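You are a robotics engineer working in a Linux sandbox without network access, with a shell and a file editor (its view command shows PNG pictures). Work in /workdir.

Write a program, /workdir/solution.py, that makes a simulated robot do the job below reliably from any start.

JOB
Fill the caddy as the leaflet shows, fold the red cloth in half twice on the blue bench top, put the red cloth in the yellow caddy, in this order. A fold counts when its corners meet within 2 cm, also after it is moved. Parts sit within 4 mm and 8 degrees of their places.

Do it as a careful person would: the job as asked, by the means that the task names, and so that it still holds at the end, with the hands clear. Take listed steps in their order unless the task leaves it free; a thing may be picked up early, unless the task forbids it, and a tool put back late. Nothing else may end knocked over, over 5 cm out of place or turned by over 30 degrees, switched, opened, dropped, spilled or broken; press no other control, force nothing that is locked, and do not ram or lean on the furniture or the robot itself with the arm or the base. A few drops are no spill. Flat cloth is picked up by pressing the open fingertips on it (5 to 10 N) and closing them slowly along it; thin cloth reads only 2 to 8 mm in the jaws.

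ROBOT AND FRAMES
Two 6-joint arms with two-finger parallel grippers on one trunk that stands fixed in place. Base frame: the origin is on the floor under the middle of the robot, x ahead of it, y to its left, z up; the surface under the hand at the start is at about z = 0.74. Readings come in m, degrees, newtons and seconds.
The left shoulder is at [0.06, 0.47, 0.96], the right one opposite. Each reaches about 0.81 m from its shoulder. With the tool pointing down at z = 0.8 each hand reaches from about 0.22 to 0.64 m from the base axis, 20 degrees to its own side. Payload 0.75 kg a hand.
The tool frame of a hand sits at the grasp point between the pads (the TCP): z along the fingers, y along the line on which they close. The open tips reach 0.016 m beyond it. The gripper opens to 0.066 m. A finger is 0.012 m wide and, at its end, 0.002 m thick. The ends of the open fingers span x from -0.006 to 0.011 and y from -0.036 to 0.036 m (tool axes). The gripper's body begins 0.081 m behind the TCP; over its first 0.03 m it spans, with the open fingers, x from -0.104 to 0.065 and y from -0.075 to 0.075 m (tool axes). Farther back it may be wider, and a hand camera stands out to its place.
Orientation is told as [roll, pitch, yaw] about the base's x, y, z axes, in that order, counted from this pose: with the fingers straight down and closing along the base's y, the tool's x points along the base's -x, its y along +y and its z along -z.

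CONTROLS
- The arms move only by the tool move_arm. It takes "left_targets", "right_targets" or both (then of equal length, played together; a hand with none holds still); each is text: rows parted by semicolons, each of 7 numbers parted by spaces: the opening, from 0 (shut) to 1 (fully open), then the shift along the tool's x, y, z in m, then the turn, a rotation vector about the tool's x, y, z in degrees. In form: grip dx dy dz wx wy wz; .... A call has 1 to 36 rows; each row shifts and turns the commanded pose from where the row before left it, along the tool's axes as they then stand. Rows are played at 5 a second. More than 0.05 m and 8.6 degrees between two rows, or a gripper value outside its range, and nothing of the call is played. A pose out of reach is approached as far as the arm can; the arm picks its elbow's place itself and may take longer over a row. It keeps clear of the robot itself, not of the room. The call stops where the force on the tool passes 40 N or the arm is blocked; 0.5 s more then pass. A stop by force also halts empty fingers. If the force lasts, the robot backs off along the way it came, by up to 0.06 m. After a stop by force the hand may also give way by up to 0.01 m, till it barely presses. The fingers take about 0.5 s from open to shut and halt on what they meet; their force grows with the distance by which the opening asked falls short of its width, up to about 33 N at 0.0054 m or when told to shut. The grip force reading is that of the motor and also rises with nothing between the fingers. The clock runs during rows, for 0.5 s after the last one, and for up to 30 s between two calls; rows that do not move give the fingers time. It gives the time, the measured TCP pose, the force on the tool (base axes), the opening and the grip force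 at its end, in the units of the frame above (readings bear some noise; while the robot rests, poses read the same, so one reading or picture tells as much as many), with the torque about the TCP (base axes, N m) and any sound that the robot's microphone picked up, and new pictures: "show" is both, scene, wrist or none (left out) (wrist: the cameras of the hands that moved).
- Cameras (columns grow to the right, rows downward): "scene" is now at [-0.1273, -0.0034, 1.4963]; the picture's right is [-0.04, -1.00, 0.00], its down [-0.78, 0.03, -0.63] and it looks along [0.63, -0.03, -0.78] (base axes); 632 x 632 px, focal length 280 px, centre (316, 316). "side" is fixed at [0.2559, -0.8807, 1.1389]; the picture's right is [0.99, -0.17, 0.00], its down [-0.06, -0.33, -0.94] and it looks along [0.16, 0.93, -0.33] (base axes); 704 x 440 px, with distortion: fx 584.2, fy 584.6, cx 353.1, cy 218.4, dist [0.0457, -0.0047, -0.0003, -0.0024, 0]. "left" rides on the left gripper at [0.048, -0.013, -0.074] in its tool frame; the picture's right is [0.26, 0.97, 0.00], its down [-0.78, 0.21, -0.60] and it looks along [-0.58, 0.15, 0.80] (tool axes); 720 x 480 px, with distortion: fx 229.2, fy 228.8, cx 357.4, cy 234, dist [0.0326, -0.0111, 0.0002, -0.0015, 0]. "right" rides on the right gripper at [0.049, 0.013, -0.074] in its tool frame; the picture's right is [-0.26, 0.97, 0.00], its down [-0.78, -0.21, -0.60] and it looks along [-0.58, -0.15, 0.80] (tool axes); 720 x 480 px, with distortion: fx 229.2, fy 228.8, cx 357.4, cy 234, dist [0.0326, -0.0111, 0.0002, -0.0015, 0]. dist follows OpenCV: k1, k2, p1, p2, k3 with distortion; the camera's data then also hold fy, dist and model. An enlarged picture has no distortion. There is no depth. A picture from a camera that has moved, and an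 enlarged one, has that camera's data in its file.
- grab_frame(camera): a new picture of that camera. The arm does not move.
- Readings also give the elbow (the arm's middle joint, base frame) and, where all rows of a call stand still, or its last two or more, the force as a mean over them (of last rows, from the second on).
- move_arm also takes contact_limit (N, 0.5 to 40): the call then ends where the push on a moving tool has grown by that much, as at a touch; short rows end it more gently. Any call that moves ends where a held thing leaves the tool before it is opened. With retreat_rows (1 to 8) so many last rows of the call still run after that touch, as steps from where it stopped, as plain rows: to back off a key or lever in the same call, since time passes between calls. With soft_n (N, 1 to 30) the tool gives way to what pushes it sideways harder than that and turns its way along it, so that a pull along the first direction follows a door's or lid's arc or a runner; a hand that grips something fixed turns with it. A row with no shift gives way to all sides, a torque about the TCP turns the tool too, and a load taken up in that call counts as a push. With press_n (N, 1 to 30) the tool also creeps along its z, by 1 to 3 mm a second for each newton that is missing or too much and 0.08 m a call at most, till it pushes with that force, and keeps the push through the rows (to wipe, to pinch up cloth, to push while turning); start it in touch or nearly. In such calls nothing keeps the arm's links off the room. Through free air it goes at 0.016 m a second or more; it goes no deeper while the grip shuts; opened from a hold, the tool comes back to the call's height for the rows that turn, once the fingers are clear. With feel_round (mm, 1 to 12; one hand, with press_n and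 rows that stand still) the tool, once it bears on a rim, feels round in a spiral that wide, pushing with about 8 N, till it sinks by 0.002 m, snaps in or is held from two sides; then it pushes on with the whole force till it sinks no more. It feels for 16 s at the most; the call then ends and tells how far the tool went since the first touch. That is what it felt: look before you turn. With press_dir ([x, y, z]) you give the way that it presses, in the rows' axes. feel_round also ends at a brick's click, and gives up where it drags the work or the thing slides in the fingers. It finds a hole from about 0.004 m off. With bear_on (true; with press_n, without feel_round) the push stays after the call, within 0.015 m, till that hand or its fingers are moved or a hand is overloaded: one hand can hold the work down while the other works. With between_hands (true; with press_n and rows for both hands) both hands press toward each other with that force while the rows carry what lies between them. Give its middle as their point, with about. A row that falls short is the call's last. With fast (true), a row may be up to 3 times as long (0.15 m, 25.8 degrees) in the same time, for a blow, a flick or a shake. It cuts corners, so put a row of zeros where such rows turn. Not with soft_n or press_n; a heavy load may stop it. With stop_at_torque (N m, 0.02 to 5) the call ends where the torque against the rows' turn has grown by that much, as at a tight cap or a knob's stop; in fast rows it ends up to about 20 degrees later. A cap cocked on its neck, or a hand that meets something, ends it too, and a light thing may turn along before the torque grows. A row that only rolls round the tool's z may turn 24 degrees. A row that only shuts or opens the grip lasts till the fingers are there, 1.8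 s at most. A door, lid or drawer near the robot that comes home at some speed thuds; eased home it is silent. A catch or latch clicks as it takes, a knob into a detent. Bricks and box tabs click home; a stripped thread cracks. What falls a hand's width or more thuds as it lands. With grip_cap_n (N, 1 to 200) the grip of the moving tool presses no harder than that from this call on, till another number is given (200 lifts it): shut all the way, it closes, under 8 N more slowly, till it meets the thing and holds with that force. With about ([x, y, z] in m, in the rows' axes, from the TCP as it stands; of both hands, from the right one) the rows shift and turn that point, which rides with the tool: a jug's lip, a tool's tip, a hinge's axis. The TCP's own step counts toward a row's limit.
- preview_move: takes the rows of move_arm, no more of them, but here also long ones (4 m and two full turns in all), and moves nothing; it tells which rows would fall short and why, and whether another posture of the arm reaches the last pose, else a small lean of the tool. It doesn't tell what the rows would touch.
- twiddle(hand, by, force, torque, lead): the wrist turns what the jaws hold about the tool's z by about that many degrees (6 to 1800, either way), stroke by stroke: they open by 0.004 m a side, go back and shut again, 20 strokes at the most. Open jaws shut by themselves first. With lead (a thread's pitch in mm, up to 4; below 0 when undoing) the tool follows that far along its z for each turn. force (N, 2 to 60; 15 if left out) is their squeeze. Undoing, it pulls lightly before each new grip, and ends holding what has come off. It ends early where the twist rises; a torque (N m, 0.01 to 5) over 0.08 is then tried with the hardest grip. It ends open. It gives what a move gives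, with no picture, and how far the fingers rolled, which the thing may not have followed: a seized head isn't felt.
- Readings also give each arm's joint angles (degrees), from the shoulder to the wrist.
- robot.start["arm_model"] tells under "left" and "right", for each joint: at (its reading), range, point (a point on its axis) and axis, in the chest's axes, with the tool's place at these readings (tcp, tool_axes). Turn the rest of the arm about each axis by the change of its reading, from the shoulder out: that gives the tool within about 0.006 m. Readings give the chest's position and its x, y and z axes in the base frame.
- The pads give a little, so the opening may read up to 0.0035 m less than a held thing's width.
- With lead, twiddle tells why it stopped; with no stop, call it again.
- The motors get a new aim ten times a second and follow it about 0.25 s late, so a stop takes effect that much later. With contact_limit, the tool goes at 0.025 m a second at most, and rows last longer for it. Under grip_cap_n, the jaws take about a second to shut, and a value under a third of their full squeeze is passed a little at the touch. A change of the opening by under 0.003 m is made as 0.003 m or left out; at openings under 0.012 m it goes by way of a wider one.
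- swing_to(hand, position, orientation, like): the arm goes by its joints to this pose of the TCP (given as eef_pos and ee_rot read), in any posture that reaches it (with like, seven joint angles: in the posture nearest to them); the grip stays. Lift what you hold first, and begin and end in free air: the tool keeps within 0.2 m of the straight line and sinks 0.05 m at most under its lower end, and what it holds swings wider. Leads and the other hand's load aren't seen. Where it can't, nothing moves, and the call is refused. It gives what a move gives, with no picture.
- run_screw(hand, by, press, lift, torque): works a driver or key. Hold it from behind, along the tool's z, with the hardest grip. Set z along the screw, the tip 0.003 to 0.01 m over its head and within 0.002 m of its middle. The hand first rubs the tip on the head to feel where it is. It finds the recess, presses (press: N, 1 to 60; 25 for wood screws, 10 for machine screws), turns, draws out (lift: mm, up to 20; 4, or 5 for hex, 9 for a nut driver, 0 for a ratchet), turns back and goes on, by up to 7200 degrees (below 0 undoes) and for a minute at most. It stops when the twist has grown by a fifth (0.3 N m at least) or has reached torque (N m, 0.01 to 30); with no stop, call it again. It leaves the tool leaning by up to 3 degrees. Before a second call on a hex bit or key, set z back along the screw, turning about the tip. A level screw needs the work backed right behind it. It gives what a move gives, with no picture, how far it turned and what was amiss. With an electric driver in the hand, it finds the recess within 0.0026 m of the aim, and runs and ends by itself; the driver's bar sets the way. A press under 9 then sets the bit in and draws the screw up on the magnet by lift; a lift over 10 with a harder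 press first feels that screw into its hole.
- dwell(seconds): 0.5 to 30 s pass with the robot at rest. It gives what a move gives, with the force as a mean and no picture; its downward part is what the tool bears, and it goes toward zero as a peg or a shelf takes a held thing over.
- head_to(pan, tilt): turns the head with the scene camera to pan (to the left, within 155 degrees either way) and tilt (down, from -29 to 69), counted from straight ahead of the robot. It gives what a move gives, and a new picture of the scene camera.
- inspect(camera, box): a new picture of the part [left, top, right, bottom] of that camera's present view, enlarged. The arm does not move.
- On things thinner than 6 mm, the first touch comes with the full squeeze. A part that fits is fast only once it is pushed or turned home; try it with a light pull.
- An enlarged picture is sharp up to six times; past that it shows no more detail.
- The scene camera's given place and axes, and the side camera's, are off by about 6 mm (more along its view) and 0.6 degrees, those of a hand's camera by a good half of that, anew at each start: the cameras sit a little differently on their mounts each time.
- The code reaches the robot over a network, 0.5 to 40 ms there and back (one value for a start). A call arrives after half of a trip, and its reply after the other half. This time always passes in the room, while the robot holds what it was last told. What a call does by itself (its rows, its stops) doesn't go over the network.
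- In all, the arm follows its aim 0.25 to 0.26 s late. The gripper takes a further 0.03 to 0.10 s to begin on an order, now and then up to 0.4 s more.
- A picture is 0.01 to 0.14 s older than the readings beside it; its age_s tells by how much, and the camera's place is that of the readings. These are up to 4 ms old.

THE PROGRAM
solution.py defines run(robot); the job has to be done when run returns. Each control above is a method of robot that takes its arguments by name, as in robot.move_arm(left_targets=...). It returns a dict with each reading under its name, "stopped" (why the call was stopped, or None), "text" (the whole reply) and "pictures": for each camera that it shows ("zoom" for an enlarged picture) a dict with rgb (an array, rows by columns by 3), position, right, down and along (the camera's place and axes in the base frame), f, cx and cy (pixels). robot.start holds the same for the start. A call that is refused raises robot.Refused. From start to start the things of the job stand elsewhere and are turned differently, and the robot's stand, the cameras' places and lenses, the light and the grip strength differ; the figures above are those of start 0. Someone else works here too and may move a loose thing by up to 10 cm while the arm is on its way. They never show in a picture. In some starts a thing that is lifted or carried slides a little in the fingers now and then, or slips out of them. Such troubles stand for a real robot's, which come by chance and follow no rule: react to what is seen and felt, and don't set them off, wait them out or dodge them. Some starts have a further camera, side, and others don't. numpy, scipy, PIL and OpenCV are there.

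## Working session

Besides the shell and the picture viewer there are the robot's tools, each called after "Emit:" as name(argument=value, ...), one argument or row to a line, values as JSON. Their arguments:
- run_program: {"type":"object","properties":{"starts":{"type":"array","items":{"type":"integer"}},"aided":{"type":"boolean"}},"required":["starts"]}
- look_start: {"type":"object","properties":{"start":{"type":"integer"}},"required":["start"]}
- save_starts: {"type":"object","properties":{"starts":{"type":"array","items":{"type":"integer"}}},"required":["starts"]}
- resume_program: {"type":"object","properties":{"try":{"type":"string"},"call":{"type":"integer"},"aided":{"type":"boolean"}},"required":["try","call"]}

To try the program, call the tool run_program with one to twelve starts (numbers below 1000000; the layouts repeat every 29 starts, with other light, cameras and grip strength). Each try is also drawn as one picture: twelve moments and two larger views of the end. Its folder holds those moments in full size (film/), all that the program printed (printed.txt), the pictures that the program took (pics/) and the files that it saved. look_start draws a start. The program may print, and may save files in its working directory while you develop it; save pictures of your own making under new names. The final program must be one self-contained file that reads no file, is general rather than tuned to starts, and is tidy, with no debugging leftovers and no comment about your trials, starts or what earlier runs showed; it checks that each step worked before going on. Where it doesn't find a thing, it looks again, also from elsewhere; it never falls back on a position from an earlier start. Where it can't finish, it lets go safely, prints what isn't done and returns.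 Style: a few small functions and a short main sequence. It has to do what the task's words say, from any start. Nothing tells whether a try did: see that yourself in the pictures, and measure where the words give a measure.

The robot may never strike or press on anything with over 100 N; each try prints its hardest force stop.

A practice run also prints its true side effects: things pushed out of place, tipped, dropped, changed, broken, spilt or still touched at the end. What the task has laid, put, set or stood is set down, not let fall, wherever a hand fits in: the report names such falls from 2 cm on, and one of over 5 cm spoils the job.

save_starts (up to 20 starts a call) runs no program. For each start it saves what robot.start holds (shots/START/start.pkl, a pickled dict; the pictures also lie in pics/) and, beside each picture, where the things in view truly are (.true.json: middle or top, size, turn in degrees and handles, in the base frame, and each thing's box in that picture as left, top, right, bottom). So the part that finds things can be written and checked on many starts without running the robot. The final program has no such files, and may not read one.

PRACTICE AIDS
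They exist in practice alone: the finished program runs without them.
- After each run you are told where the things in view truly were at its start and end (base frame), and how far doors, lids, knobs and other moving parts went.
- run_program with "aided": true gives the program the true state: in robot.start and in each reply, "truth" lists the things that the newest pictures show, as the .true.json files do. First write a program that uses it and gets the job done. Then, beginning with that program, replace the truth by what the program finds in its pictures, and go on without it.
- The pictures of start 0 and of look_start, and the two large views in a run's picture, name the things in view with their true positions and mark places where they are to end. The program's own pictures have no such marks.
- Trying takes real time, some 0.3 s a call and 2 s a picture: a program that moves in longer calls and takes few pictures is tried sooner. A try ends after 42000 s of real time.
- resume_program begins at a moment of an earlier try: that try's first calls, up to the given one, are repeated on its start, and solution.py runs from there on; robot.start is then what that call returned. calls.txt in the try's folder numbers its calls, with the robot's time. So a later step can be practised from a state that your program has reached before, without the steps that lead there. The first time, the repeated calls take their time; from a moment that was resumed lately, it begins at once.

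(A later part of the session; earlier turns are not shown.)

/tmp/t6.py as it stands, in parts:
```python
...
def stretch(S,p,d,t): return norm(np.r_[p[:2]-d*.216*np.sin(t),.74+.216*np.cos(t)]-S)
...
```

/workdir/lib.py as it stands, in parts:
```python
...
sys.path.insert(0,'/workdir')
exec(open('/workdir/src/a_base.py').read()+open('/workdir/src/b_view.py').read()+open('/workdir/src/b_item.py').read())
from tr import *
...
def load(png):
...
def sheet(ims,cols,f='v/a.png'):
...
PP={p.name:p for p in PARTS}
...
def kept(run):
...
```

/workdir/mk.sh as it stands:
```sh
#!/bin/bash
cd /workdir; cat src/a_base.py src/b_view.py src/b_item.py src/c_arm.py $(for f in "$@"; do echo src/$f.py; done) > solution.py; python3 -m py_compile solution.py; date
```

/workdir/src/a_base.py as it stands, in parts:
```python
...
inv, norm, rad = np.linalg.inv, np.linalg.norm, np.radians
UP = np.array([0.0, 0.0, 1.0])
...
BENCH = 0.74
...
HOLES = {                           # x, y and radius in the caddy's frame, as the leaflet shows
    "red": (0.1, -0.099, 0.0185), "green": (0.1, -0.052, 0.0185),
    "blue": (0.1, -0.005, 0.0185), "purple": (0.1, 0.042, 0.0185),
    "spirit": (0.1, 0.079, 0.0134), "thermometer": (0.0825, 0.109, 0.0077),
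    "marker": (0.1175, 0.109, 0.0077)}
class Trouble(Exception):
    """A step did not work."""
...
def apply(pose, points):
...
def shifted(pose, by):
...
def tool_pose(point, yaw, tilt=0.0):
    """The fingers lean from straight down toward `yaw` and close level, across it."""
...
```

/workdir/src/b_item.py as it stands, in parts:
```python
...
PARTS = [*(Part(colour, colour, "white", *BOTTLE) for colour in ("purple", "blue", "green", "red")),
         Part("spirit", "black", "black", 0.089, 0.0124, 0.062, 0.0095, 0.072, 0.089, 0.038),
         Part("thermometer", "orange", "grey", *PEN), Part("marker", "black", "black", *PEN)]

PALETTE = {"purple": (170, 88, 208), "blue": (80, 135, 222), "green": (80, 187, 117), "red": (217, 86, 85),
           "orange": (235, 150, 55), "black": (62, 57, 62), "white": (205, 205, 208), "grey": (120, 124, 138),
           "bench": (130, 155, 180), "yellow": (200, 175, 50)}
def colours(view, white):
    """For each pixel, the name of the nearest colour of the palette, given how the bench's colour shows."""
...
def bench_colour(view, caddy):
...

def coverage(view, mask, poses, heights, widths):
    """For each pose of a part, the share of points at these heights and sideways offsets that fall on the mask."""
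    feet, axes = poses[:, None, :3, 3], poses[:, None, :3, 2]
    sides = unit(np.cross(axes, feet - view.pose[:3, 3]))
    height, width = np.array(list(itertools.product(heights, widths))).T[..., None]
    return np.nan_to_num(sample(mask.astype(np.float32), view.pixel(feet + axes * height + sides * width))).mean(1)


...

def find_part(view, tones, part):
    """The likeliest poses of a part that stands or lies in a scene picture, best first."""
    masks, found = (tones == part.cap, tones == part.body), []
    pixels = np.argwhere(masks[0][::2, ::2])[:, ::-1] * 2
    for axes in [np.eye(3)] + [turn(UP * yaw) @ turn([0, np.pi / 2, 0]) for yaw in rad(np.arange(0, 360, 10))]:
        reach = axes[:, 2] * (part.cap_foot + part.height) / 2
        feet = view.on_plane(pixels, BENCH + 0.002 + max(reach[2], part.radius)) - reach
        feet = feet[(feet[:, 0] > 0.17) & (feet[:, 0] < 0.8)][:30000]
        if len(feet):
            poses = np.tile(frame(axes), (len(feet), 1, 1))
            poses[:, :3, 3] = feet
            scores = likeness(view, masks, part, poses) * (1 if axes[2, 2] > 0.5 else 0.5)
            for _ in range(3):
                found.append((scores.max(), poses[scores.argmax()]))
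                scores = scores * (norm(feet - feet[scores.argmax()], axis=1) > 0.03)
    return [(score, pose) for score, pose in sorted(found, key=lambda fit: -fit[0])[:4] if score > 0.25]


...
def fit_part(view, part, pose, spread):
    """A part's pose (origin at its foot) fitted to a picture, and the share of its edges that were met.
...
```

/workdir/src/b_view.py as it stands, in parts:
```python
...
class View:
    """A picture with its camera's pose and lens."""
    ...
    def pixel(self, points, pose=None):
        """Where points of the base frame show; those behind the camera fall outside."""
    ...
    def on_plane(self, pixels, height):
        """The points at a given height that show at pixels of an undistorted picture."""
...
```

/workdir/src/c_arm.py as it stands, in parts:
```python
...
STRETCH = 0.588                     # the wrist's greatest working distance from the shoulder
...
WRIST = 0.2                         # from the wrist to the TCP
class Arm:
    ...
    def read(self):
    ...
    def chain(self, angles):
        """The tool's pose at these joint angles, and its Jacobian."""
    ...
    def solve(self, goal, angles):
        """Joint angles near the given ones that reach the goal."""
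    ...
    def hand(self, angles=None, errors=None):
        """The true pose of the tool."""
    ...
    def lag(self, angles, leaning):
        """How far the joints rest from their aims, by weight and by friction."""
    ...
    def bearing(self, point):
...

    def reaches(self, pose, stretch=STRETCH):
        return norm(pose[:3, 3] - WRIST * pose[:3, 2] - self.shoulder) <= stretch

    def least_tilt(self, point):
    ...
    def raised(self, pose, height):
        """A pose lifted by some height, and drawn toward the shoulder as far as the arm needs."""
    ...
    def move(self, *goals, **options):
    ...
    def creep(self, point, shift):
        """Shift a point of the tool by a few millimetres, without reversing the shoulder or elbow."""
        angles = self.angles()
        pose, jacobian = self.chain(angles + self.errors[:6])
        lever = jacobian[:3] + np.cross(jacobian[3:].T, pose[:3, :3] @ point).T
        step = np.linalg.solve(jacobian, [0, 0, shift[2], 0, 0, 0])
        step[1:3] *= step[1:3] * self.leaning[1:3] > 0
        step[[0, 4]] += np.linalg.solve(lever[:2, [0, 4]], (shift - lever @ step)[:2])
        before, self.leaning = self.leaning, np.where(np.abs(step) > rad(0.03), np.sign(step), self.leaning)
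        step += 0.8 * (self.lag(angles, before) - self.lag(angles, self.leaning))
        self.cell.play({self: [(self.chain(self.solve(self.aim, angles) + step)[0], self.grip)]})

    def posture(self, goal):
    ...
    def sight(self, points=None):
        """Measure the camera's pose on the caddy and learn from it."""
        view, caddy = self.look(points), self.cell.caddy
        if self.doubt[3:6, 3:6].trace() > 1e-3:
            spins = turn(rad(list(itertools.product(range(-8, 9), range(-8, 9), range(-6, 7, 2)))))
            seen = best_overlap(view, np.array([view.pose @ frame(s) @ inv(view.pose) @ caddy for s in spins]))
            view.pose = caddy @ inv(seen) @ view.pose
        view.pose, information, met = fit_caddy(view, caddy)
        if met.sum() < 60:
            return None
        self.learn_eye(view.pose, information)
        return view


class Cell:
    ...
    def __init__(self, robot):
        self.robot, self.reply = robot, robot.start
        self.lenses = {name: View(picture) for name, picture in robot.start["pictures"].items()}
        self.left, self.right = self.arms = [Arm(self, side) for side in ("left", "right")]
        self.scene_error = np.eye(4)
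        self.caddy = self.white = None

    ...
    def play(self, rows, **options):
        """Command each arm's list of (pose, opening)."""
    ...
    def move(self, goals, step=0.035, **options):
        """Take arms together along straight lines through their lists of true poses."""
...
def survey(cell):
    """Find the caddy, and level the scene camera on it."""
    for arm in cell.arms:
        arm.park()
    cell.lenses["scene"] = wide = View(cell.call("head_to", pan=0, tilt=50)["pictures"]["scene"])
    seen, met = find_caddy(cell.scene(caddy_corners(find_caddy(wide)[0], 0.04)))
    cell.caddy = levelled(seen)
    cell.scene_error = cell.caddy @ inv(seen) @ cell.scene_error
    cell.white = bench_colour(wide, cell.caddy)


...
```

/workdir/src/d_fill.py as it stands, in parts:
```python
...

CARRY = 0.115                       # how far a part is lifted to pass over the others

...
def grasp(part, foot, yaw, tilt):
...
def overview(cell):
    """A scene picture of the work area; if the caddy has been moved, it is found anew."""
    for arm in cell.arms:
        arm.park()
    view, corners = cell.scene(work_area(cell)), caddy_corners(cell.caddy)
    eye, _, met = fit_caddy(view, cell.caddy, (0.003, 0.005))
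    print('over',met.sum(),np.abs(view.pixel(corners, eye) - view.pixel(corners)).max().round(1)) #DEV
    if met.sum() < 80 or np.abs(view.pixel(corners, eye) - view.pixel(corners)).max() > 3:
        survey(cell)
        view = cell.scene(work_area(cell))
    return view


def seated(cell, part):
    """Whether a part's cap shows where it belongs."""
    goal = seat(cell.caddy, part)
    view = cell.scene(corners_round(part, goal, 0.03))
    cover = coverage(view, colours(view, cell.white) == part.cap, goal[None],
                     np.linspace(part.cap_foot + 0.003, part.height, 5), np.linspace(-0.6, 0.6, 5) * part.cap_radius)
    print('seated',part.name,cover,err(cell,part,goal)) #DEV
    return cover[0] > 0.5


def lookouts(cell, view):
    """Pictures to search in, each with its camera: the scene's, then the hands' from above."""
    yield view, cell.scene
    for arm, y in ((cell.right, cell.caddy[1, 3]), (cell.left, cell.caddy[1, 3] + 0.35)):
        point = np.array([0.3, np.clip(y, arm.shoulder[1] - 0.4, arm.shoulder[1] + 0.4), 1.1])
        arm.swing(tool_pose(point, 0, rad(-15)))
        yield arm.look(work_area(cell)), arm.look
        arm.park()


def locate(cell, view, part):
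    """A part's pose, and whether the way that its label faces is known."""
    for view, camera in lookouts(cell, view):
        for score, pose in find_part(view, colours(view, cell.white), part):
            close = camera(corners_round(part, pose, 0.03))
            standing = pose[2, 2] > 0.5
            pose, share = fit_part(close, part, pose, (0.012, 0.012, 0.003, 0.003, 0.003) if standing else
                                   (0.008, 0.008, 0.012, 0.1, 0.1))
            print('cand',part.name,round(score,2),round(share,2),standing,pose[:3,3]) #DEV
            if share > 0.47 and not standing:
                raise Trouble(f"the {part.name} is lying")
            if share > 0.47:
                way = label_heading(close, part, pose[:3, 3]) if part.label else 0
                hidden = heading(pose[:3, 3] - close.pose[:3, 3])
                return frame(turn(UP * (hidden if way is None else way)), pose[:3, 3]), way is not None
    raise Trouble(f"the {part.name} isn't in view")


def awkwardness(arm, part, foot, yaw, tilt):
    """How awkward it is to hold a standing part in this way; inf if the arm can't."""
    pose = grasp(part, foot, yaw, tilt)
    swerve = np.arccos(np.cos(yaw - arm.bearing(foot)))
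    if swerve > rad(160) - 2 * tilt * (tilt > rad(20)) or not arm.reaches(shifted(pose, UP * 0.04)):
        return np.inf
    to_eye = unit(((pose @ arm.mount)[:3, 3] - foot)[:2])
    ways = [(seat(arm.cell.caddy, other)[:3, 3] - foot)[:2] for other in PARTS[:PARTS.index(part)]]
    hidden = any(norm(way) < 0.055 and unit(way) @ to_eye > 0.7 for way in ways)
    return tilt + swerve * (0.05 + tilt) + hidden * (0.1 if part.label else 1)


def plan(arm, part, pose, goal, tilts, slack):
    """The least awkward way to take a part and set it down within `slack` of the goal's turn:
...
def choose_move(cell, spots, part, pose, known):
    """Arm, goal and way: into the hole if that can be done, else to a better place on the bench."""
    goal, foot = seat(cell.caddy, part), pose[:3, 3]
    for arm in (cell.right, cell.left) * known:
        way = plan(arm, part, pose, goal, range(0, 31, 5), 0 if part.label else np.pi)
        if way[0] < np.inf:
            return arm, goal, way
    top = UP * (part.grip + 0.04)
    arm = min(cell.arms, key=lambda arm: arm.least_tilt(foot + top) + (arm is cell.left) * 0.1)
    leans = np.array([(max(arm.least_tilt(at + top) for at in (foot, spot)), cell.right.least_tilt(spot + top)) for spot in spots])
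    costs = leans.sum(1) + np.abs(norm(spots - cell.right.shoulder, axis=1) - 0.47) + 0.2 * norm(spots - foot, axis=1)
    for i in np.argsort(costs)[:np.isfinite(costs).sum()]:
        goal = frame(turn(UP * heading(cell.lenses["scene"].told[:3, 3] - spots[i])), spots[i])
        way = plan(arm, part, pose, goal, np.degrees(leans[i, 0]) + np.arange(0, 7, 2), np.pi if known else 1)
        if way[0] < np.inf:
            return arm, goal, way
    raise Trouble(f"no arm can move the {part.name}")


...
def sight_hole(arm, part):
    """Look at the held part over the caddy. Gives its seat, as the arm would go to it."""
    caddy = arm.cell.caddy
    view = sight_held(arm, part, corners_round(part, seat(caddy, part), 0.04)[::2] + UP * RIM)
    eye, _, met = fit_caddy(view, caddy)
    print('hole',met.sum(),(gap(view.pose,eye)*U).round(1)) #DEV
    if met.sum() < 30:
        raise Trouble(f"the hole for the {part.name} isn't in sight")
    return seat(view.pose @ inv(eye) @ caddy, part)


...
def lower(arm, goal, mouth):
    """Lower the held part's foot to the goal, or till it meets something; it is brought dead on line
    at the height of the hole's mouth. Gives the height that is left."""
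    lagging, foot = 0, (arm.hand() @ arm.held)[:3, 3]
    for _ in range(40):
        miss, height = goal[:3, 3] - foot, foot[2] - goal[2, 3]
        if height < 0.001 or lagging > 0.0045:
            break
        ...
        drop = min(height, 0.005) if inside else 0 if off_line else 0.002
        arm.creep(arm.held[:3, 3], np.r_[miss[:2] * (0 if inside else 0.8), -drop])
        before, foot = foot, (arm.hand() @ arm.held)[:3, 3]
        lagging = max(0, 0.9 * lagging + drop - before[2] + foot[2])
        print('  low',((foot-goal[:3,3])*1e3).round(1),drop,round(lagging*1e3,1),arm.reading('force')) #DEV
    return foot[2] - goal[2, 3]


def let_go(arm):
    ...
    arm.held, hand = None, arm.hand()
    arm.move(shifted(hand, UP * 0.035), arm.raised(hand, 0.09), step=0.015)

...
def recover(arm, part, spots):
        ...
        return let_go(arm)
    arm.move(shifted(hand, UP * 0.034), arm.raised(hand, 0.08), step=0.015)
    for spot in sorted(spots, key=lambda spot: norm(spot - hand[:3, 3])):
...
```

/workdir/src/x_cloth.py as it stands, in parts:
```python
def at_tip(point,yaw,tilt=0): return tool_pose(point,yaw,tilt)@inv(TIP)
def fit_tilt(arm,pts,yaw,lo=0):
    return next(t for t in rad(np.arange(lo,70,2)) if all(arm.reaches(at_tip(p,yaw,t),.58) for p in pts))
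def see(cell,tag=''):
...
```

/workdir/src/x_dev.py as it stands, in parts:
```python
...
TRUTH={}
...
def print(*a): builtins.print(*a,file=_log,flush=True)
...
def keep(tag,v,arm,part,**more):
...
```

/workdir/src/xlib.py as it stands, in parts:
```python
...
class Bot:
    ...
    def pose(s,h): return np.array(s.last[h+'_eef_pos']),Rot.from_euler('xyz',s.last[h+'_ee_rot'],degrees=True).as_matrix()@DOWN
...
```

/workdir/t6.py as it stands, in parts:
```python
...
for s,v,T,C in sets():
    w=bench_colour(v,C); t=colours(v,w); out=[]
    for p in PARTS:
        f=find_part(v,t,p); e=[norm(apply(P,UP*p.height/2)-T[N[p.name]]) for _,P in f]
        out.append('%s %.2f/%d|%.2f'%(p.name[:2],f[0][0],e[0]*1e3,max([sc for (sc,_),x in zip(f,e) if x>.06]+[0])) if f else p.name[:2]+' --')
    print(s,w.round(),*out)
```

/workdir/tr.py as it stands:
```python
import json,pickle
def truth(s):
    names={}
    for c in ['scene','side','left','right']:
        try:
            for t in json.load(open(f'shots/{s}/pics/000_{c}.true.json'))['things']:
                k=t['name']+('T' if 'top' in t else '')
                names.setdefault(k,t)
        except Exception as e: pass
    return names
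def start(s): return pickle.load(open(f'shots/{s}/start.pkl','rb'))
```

View /workdir/v/a.png

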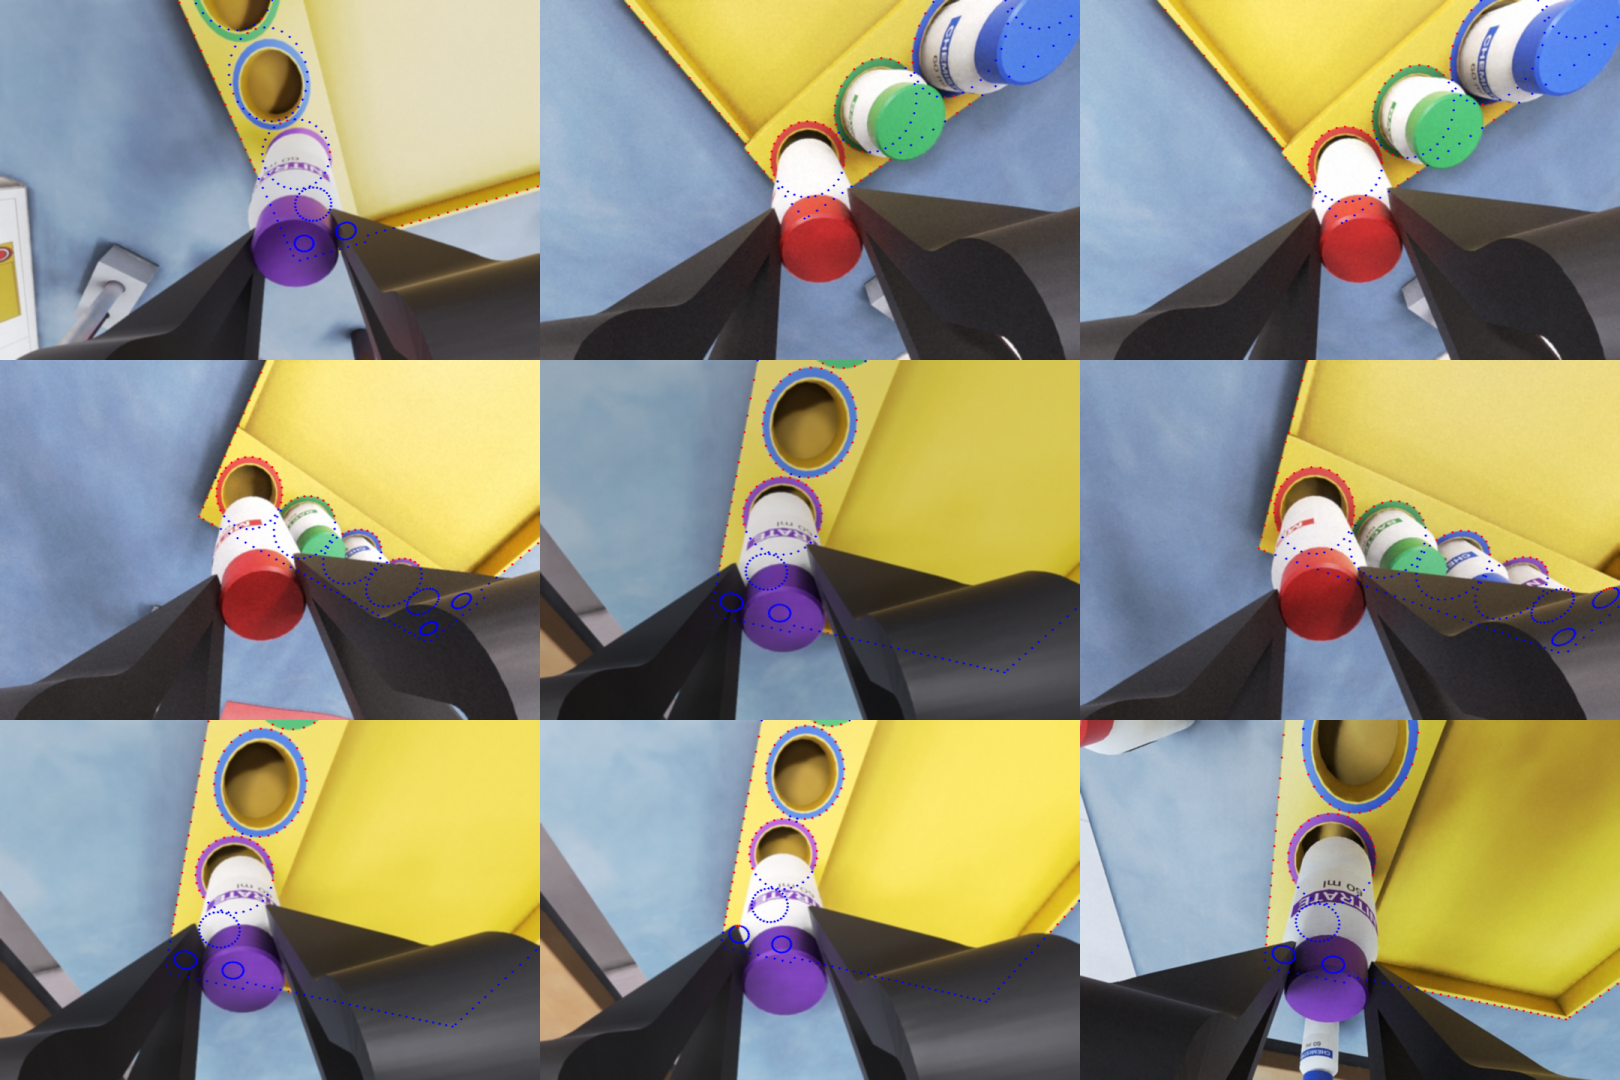

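```bash
cd /workdir; cat > t11.py <<'EOF'
exec(open('lib.py').read())
import os
def pics(run): return sorted(glob.glob(f'runs/{run}/pics/*_zoom.png'),key=lambda f:int(os.path.basename(f).split('_')[0]))
ims=[]
for run,k in (('018_start41','spirit'),('018_start44','blue')):
    C=kept(run)[0]['caddy']; foot=apply(C,(*HOLES[k][:2],.04)); c=[]
    for f in pics(run):
        p=json.load(open(f[:-4]+'.json'))
        if p['f']>1500 and p['position'][2]>1.4:
            v=View(load(f))
            if norm(v.pixel(foot)-316)<40: c.append(f)
    print(len(c)); ims.append(load(c[0])['rgb'])
    v=View(load(c[0])); w=bench_colour(View(load(glob.glob(f'runs/{run}/pics/00[1-9]_scene.png')[0])),C); print(w)
    ims.append(np.array([[PALETTE[x] for x in r] for r in colours(v,w)],np.uint8))
for f in pics('018_start8')[-4:-2]: ims.append(load(f)['rgb'])
sheet([cv2.resize(np.ascontiguousarray(i),None,fx=.8,fy=.8) for i in ims],3)
EOF
python3 t11.py
```

```text
8
[ 92.32 111.32 140.21]
8
[137.84 151.7  172.94]
```

View /workdir/v/a.png

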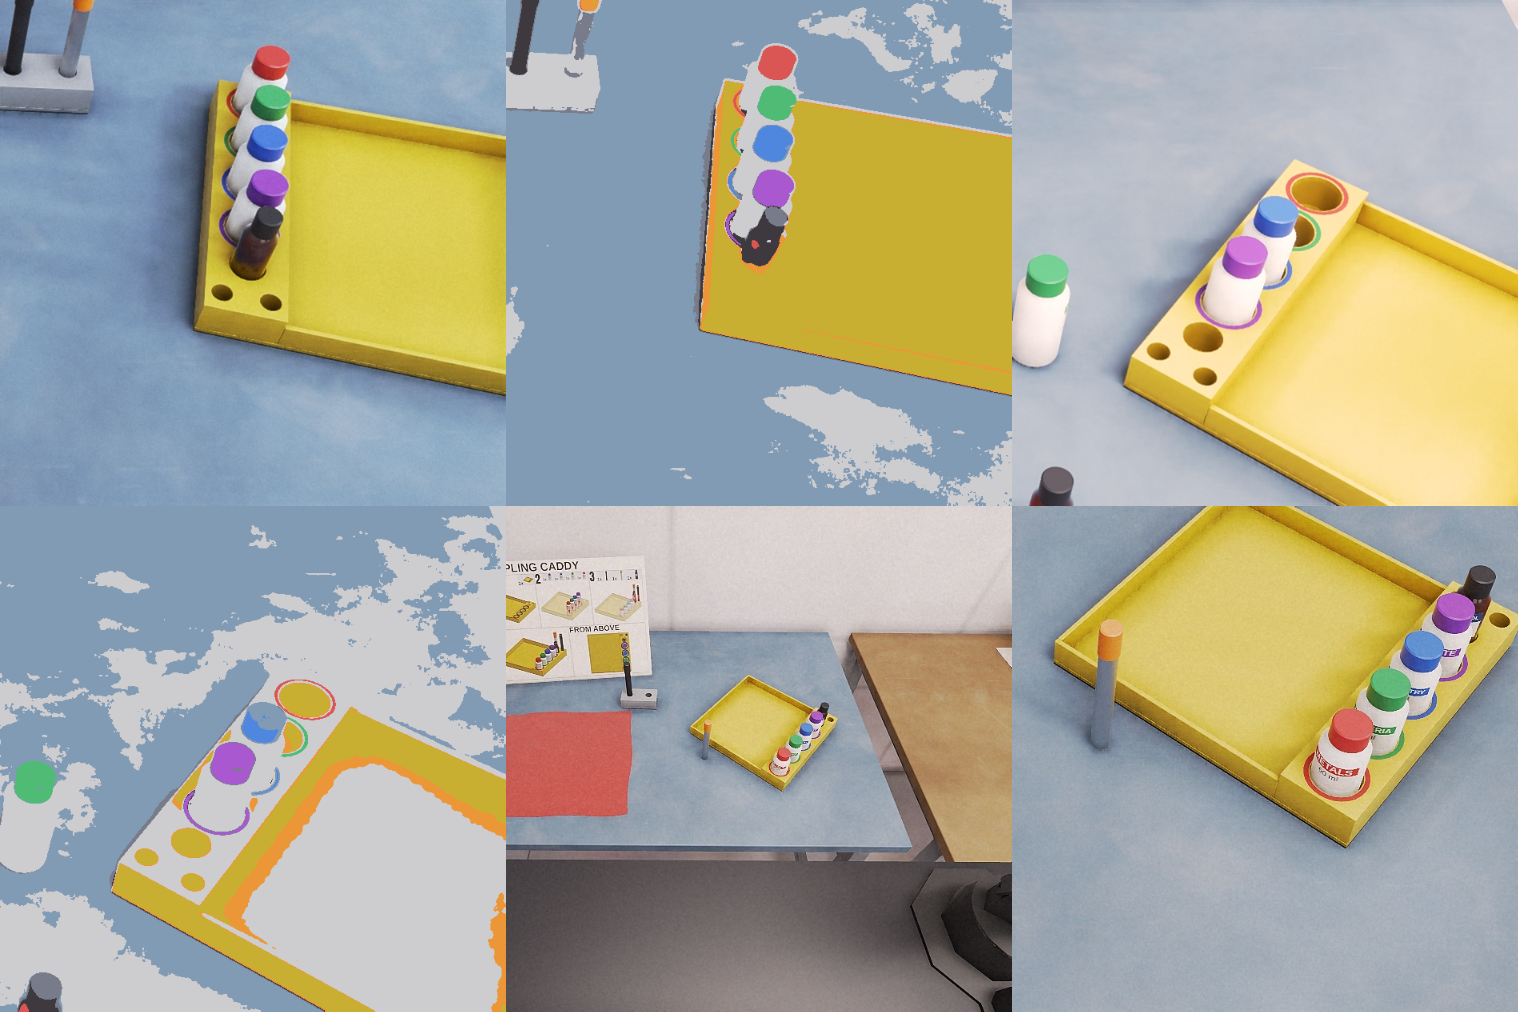

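```bash
cd /workdir; python3 - <<'EOF'
s=open('src/b_item.py').read()
a=s.index('PALETTE = '); b=s.index('def coverage')
s=s[:a]+'''PALETTE = [                         # how things show, in shade and in gloss
    ("bench", 130, 155, 180), ("bench", 165, 180, 200), ("white", 215, 215, 215), ("grey", 115, 120, 132),
    ("black", 55, 52, 56), ("black", 85, 84, 90), ("yellow", 200, 175, 50), ("yellow", 235, 225, 150),
    ("yellow", 160, 130, 30), ("orange", 225, 135, 50), ("orange", 230, 160, 95), ("purple", 170, 88, 208),
    ("blue", 70, 125, 215), ("blue", 105, 155, 230), ("green", 80, 187, 117), ("red", 217, 86, 85)]


def colours(view):
    """For each pixel, the name of the nearest colour of the palette; the bench sets the white balance."""
    def tone(rgb):
        return np.log(np.asarray(rgb) + 12) @ [[1.6, 0, 0.15], [-1.6, 1, 0.15], [0, -1, 0.15]]

    ahead = view.on_plane(np.indices(view.rgb.shape[:2])[::-1].transpose(1, 2, 0), BENCH)[..., 0]
    bench = view.rgb[(view.rgb[..., 2] > 1.1 * view.rgb[..., 0] + 5) & (ahead > 0.25) & (ahead < 0.85)]
    tones = tone(view.rgb / np.median(bench, 0) * PALETTE[0][1:] if len(bench) else view.rgb)
    return np.array([name for name, *_ in PALETTE])[np.argmin([norm(tones - tone(rgb), axis=2) for _, *rgb in PALETTE], 0)]


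'''+s[b:]
s=s.replace('''def find_part(view, tones, part):
    """The likeliest poses of a part that stands or lies in a scene picture, best first."""
    masks, found''','''def find_part(view, part):
    """The likeliest poses of a part that stands or lies in a picture, best first."""
    tones = colours(view)
    masks, found''').replace("score > 0.25]","score > 0.15]")
open('src/b_item.py','w').write(s)
s=open('src/c_arm.py').read()
s=s.replace("self.caddy = self.white = None","self.caddy = None").replace("    cell.white = bench_colour(wide, cell.caddy)\n","")
open('src/c_arm.py','w').write(s)
s=open('src/d_fill.py').read()
s=s.replace("find_part(view, colours(view, cell.white), part)","find_part(view, part)").replace("colours(view, cell.white)","colours(view)").replace("cover[0] > 0.5","cover[0] > 0.3")
s=s.replace("CARRY = 0.115 ","CARRY = 0.135 ")
open('src/d_fill.py','w').write(s)
EOF
sed -i 's/w=bench_colour(v,C); t=colours(v,w); //; s/find_part(v,t,p)/find_part(v,p)/; s/w.round(),//' t6.py; python3 t6.py
cat > t11.py <<'EOF'
exec(open('lib.py').read())
import os
def pics(run): return sorted(glob.glob(f'runs/{run}/pics/*_zoom.png'),key=lambda f:int(os.path.basename(f).split('_')[0]))
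def paint(t):
    im=np.zeros(t.shape+(3,),np.uint8)
    for n,*c in PALETTE[::-1]: im[t==n]=c
    return im
ims=[]
for run,k in (('018_start41','spirit'),('018_start44','blue')):
    C=kept(run)[0]['caddy']; foot=apply(C,(*HOLES[k][:2],.04)); c=[]
    for f in pics(run):
        p=json.load(open(f[:-4]+'.json'))
        if p['f']>1500 and p['position'][2]>1.4:
            v=View(load(f))
            if norm(v.pixel(foot)-316)<40: c.append(f)
    ims.append(paint(colours(View(load(c[0])))))
for f in pics('018_start8')[-4:]:
    v=View(load(f)); ims.append(paint(colours(v))); print([(round(float(s),2),P[:3,3],P[2,2]>.5) for s,P in find_part(v,PP['thermometer'])])
sheet([cv2.resize(np.ascontiguousarray(i),None,fx=.7,fy=.7) for i in ims],3)
EOF
python3 t11.py| sed 's/array//g;s/np.//g'
```

```text
4 pu 1.00/3|0.22 bl 0.96/2|0.37 gr 1.00/2|0.00 re 0.97/2|0.27 sp 0.83/5|0.51 th 0.37/6|0.27 ma 0.60/4|0.52
8 pu 0.94/2|0.33 bl 1.00/3|0.00 gr 0.95/6|0.00 re 0.95/3|0.28 sp 1.00/2|0.55 th 0.46/4|0.27 ma 0.80/3|0.48
40 pu 0.92/2|0.00 bl 0.92/3|0.00 gr 0.96/3|0.24 re 0.97/4|0.35 sp 0.83/5|0.45 th 0.51/2|0.32 ma 0.63/22|0.51
41 pu 1.00/3|0.00 bl 0.95/6|0.00 gr 0.88/3|0.27 re 0.98/6|0.25 sp 0.98/5|0.53 th 0.77/7|0.36 ma 0.83/4|0.40
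42 pu 0.98/3|0.00 bl 0.88/3|0.00 gr 0.92/3|0.00 re 0.97/2|0.00 sp 0.80/10|0.52 th 0.57/4|0.35 ma 0.72/5|0.36
43 pu 0.96/2|0.00 bl 0.86/4|0.00 gr 0.70/3|0.00 re 1.00/2|0.00 sp 1.00/3|0.52 th 0.62/4|0.22 ma 0.69/4|0.41
44 pu 0.82/2|0.00 bl 0.73/3|0.00 gr 0.96/5|0.23 re 0.97/4|0.00 sp 0.91/4|0.54 th 0.61/7|0.36 ma 0.75/12|0.55
45 pu 0.97/3|0.00 bl 0.99/3|0.00 gr 0.99/3|0.00 re 0.87/2|0.31 sp 0.95/4|0.50 th 0.93/4|0.41 ma 0.80/6|0.42
46 pu 0.99/3|0.00 bl 1.00/2|0.00 gr 0.83/3|0.00 re 0.99/2|0.00 sp 0.82/7|0.54 th 0.48/4|0.28 ma 0.92/2|0.43
47 pu 0.98/2|0.00 bl 0.98/3|0.00 gr 0.97/4|0.00 re 0.95/7|0.25 sp 0.87/9|0.49 th 0.46/4|0.29 ma 0.69/4|0.66
1 pu -- bl 0.88/4|0.00 gr 0.80/2|0.00 re 0.97/3|0.00 sp 0.96/2|0.59 th 0.85/5|0.48 ma 1.00/5|0.61
2 pu 1.00/2|0.35 bl 1.00/5|0.00 gr 0.98/6|0.31 re 1.00/2|0.38 sp 0.76/4|0.60 th 0.89/3|0.44 ma 1.00/2|0.55
3 pu 0.99/3|0.31 bl 0.89/2|0.00 gr 0.80/3|0.00 re 0.99/2|0.00 sp 1.00/2|0.55 th 0.65/2|0.28 ma 0.99/6|0.44
4 pu 1.00/4|0.00 bl 0.95/5|0.30 gr 1.00/2|0.00 re 0.96/4|0.28 sp 0.83/3|0.54 th 0.56/3|0.33 ma 0.95/5|0.57
6 pu 0.20/17|0.00 bl 0.89/3|0.00 gr 0.97/4|0.00 re 0.99/3|0.00 sp 0.75/7|0.62 th 0.63/3|0.27 ma 0.94/2|0.47
8 pu 0.95/4|0.34 bl 1.00/3|0.00 gr 0.95/6|0.00 re 0.95/3|0.00 sp 1.00/3|0.58 th 0.63/2|0.33 ma 0.93/3|0.50
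13 pu 0.97/2|0.00 bl 0.91/2|0.00 gr 0.93/3|0.00 re 1.00/2|0.00 sp 0.73/10|0.53 th 0.52/4|0.30 ma 0.96/2|0.50
15 pu 0.92/5|0.00 bl 0.84/5|0.00 gr 1.00/3|0.27 re 1.00/5|0.00 sp 0.92/2|0.61 th 0.80/3|0.36 ma 1.00/2|0.55
17 pu 1.00/4|0.00 bl 1.00/4|0.00 gr 0.86/3|0.00 re 1.00/4|0.26 sp 0.73/4|0.67 th 0.47/8|0.29 ma 0.97/5|0.58
21 pu 1.00/3|0.00 bl -- gr 1.00/2|0.00 re 0.95/4|0.00 sp 0.93/9|0.60 th 0.87/3|0.37 ma 1.00/3|0.56
23 pu 0.97/4|0.28 bl 0.96/3|0.00 gr 1.00/4|0.00 re 0.22/533|0.22 sp 0.96/6|0.62 th 0.84/6|0.30 ma 1.00/3|0.59
28 pu 1.00/4|0.00 bl 0.83/4|0.00 gr 0.89/3|0.00 re 1.00/3|0.00 sp 1.00/2|0.60 th 0.75/3|0.36 ma 1.00/5|0.50
[(0.3, ([ 0.45, -0.06,  0.74]), True_), (0.22, ([ 0.76, -0.45,  0.74]), True_), (0.18, ([0.62, 0.33, 0.74]), True_), (0.16, ([ 0.44, -0.07,  0.75]), False_)]
[(0.4, ([ 0.45, -0.06,  0.74]), True_), (0.2, ([ 0.43, -0.07,  0.75]), False_), (0.18, ([ 0.65, -0.09,  0.75]), False_), (0.17, ([ 0.43, -0.09,  0.75]), False_)]
[(0.24, ([0.32, 0.22, 0.74]), True_), (0.17, ([0.53, 0.28, 0.74]), True_), (0.16, ([ 0.37, -0.2 ,  0.74]), True_), (0.15, ([0.73, 0.32, 0.75]), False_)]
[]
```

View /workdir/v/a.png

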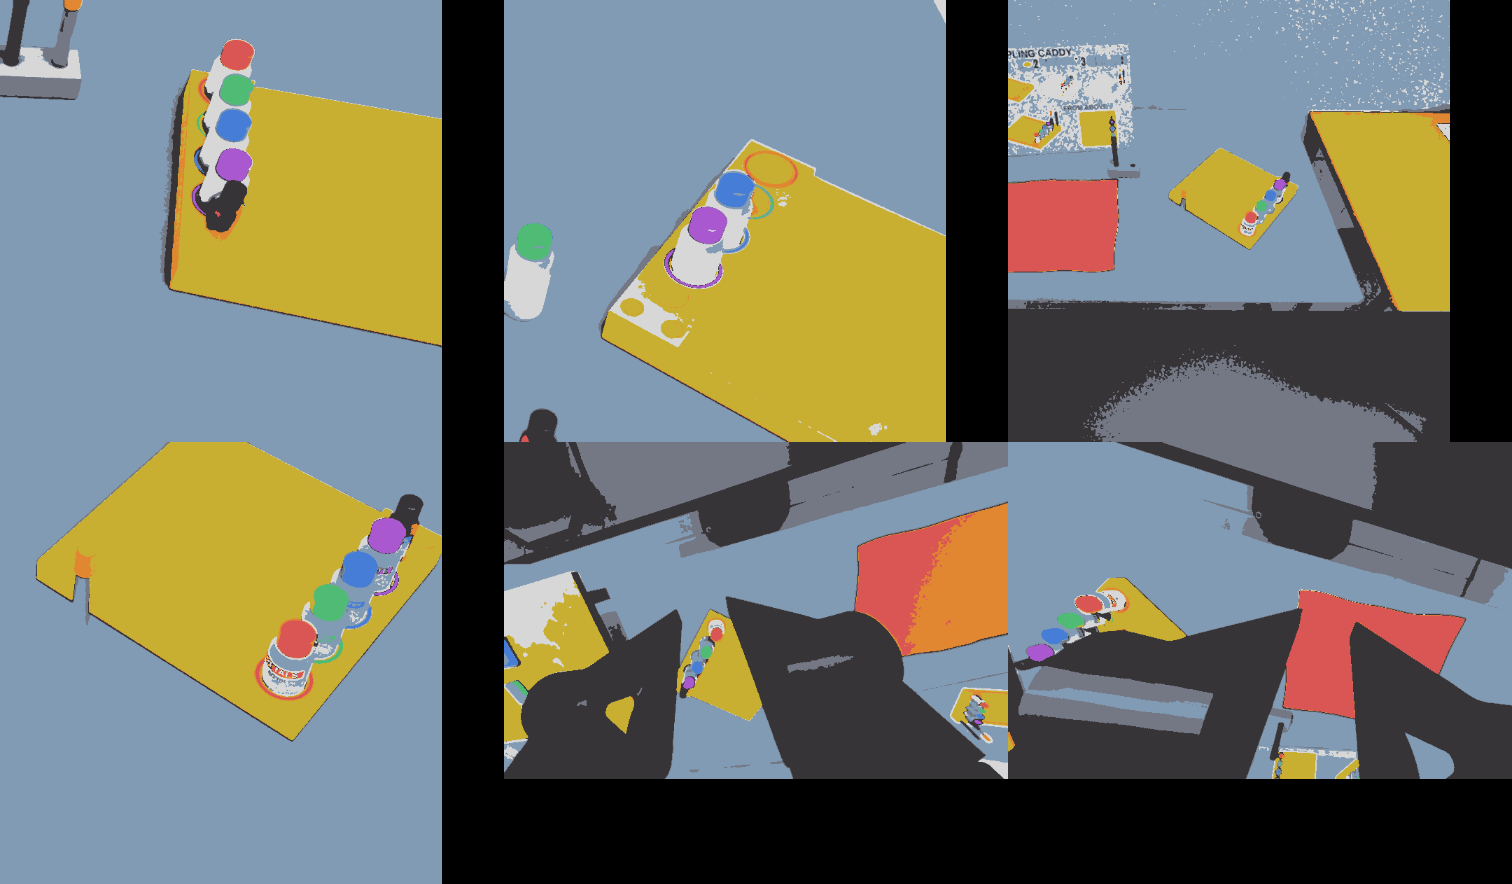

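```bash
cd /workdir; python3 - <<'EOF'
s=open('src/b_item.py').read()
s=s.replace('''    tones = tone(view.rgb / np.median(bench, 0) * PALETTE[0][1:] if len(bench) else view.rgb)
''','''    gains = PALETTE[0][1:] / np.median(bench, 0) if len(bench) else np.ones(3)
    tones = tone(view.rgb * np.sqrt(gains * gains.mean()))
''').replace('("bench", 165, 180, 200)','("bench", 158, 176, 200)')
open('src/b_item.py','w').write(s)
s=open('src/d_fill.py').read()
s=s.replace("tool_pose(point, 0, rad(-15))","tool_pose(point, 0, rad(15))")
s=s.replace('''    swerve = np.arccos(np.cos(yaw - arm.bearing(foot)))
    if swerve > rad(160) - 2 * tilt * (tilt > rad(20)) or not arm.reaches(shifted(pose, UP * 0.04)):
''','''    swerve, stretch = np.arccos(np.cos(yaw - arm.bearing(foot))), arm.stretch(shifted(pose, UP * 0.04))
    if swerve > rad(160) - 2 * tilt * (tilt > rad(20)) or stretch > STRETCH:
''')
s=s.replace("    return tilt + swerve * (0.05 + tilt) + hidden * (0.1 if part.label else 1)","    return tilt + swerve * (0.05 + tilt) + 10 * max(0, stretch - 0.555) + hidden * (0.1 if part.label else 1)")
s=s.replace('''    for arm in (cell.right, cell.left) * known:
        way = plan(arm, part, pose, goal, range(0, 31, 5), 0 if part.label else np.pi)
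        if way[0] < np.inf:
''','''    for arm in (cell.right, cell.left) * known:
        way = plan(arm, part, pose, goal, range(0, 31, 5), 0 if part.label else np.pi)
        if way[0] < np.inf and arm.stretch(grasp(part, goal[:3, 3], way[3], way[1])) < 0.565:
''')
s=s.replace('''        arm.creep(arm.held[:3, 3], np.r_[miss[:2] * (0 if inside else 0.8), -drop])
        before, foot = foot, (arm.hand() @ arm.held)[:3, 3]
        lagging = max(0, 0.9 * lagging + drop - before[2] + foot[2])''','''        due = foot + arm.creep(arm.held[:3, 3], np.r_[miss[:2] * (0 if inside else 0.8), -drop])
        foot = (arm.hand() @ arm.held)[:3, 3]
        lagging = max(0, 0.9 * lagging + foot[2] - due[2])''')
s=s.replace("arm.move(shifted(hand, UP * 0.034), arm.raised(hand, 0.08), step=0.015)","arm.move(arm.raised(hand, 0.034), arm.raised(hand, 0.08), step=0.015)")
s=s.replace("arm.move(shifted(hand, UP * 0.035), arm.raised(hand, 0.09), step=0.015)","arm.move(arm.raised(hand, 0.035), arm.raised(hand, 0.09), step=0.015)")
s=s.replace("met.sum() < 30:\n        raise Trouble(f\"the hole","met.sum() < 40:\n        raise Trouble(f\"the hole")
s=s.replace("    print('over',","    keep('over',view,cell.right,PARTS[0],T=dict(TRUTH),G=getattr(cell,'G',None)) #DEV\n    print('over',")
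s=s.replace("            print('cand',","            keep('cand',close,cell.right,part,fit=pose,G=getattr(cell,'G',None)) #DEV\n            print('cand',")
open('src/d_fill.py','w').write(s)
s=open('src/c_arm.py').read()
s=s.replace('''    def reaches(self, pose, stretch=STRETCH):
        return norm(pose[:3, 3] - WRIST * pose[:3, 2] - self.shoulder) <= stretch
''','''    def stretch(self, pose):
        return norm(pose[:3, 3] - WRIST * pose[:3, 2] - self.shoulder)

    def reaches(self, pose):
        return self.stretch(pose) <= STRETCH
''')
s=s.replace('''without reversing the shoulder or elbow."""''','''without reversing the shoulder or elbow.
        Gives the shift that is due."""''')
s=s.replace('''        step += 0.8 * (self.lag(angles, before) - self.lag(angles, self.leaning))
        self.cell.play({self: [(self.chain(self.solve(self.aim, angles) + step)[0], self.grip)]})
''','''        slack = 0.8 * (self.lag(angles, before) - self.lag(angles, self.leaning))
        self.cell.play({self: [(self.chain(self.solve(self.aim, angles) + step + slack)[0], self.grip)]})
        return lever @ step
''')
s=s.replace("        if met.sum() < 60:\n            return None","        print('calib',self.side,met.sum()) #DEV\n        if met.sum() < 80:\n            return None")
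open('src/c_arm.py','w').write(s)
s=open('src/x_cloth.py').read()
s=s.replace("arm.reaches(at_tip(p,yaw,t),.58)","arm.stretch(at_tip(p,yaw,t))<.58"); open('src/x_cloth.py','w').write(s)
EOF
python3 t6.py | cut -c1-130 | head -12
cat > t12.py <<'EOF'
exec(open('lib.py').read())
import os
def pics(run): return sorted(glob.glob(f'runs/{run}/pics/*_zoom.png'),key=lambda f:int(os.path.basename(f).split('_')[0]))
v=View(load(pics('018_start8')[-3])); p=PP['thermometer']
for s,P in find_part(v,p): print(s,fit_part(v,p,P,(0.012, 0.012, 0.003, 0.003, 0.003))[1])
EOF
python3 t12.py; ./mk.sh d_fill x_dev e11
```

```text
4 pu 1.00/3|0.22 bl 0.96/2|0.38 gr 1.00/2|0.00 re 0.98/2|0.27 sp 0.83/5|0.51 th 0.35/6|0.26 ma 0.60/4|0.52
8 pu 0.95/3|0.34 bl 1.00/2|0.00 gr 0.97/6|0.00 re 0.95/2|0.28 sp 1.00/2|0.53 th 0.37/2|0.30 ma 0.78/8|0.48
40 pu 0.95/2|0.00 bl 0.96/3|0.00 gr 0.96/3|0.26 re 0.97/4|0.34 sp 0.82/5|0.45 th 0.48/2|0.29 ma 0.61/27|0.50
41 pu 1.00/3|0.00 bl 0.94/6|0.00 gr 0.85/3|0.28 re 0.99/3|0.25 sp 0.98/5|0.52 th 0.74/7|0.36 ma 0.77/3|0.40
42 pu 0.98/3|0.00 bl 0.90/3|0.00 gr 0.92/3|0.00 re 0.97/2|0.00 sp 0.80/10|0.51 th 0.57/4|0.32 ma 0.74/5|0.36
43 pu 0.96/2|0.00 bl 0.87/3|0.00 gr 0.69/2|0.00 re 0.97/2|0.00 sp 1.00/3|0.52 th 0.63/4|0.23 ma 0.69/4|0.41
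44 pu 0.92/3|0.00 bl 0.81/6|0.00 gr 0.98/5|0.26 re 0.98/2|0.00 sp 0.93/4|0.56 th 0.45/7|0.32 ma 0.77/12|0.48
45 pu 0.94/3|0.00 bl 1.00/3|0.00 gr 0.98/3|0.00 re 0.87/2|0.00 sp 0.95/4|0.50 th 0.89/4|0.42 ma 0.71/6|0.43
46 pu 0.99/3|0.00 bl 1.00/2|0.00 gr 0.82/2|0.00 re 0.99/2|0.00 sp 0.83/7|0.54 th 0.57/4|0.28 ma 0.92/2|0.43
47 pu 0.98/2|0.00 bl 0.98/3|0.00 gr 1.00/4|0.00 re 0.96/7|0.00 sp 0.88/9|0.51 th 0.48/4|0.28 ma 0.68/8|0.63
1 pu -- bl 0.88/5|0.00 gr 0.82/2|0.00 re 0.97/3|0.00 sp 0.96/2|0.59 th 0.85/5|0.48 ma 1.00/5|0.61
2 pu 1.00/2|0.34 bl 1.00/5|0.00 gr 0.98/6|0.31 re 1.00/2|0.37 sp 0.76/4|0.60 th 0.91/3|0.45 ma 1.00/2|0.58
0.6722355 0.6902173913043478
0.30984882 0.22826086956521738
0.25321844 0.41304347826086957
0.19979261 0.25
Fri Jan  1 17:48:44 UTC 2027
```

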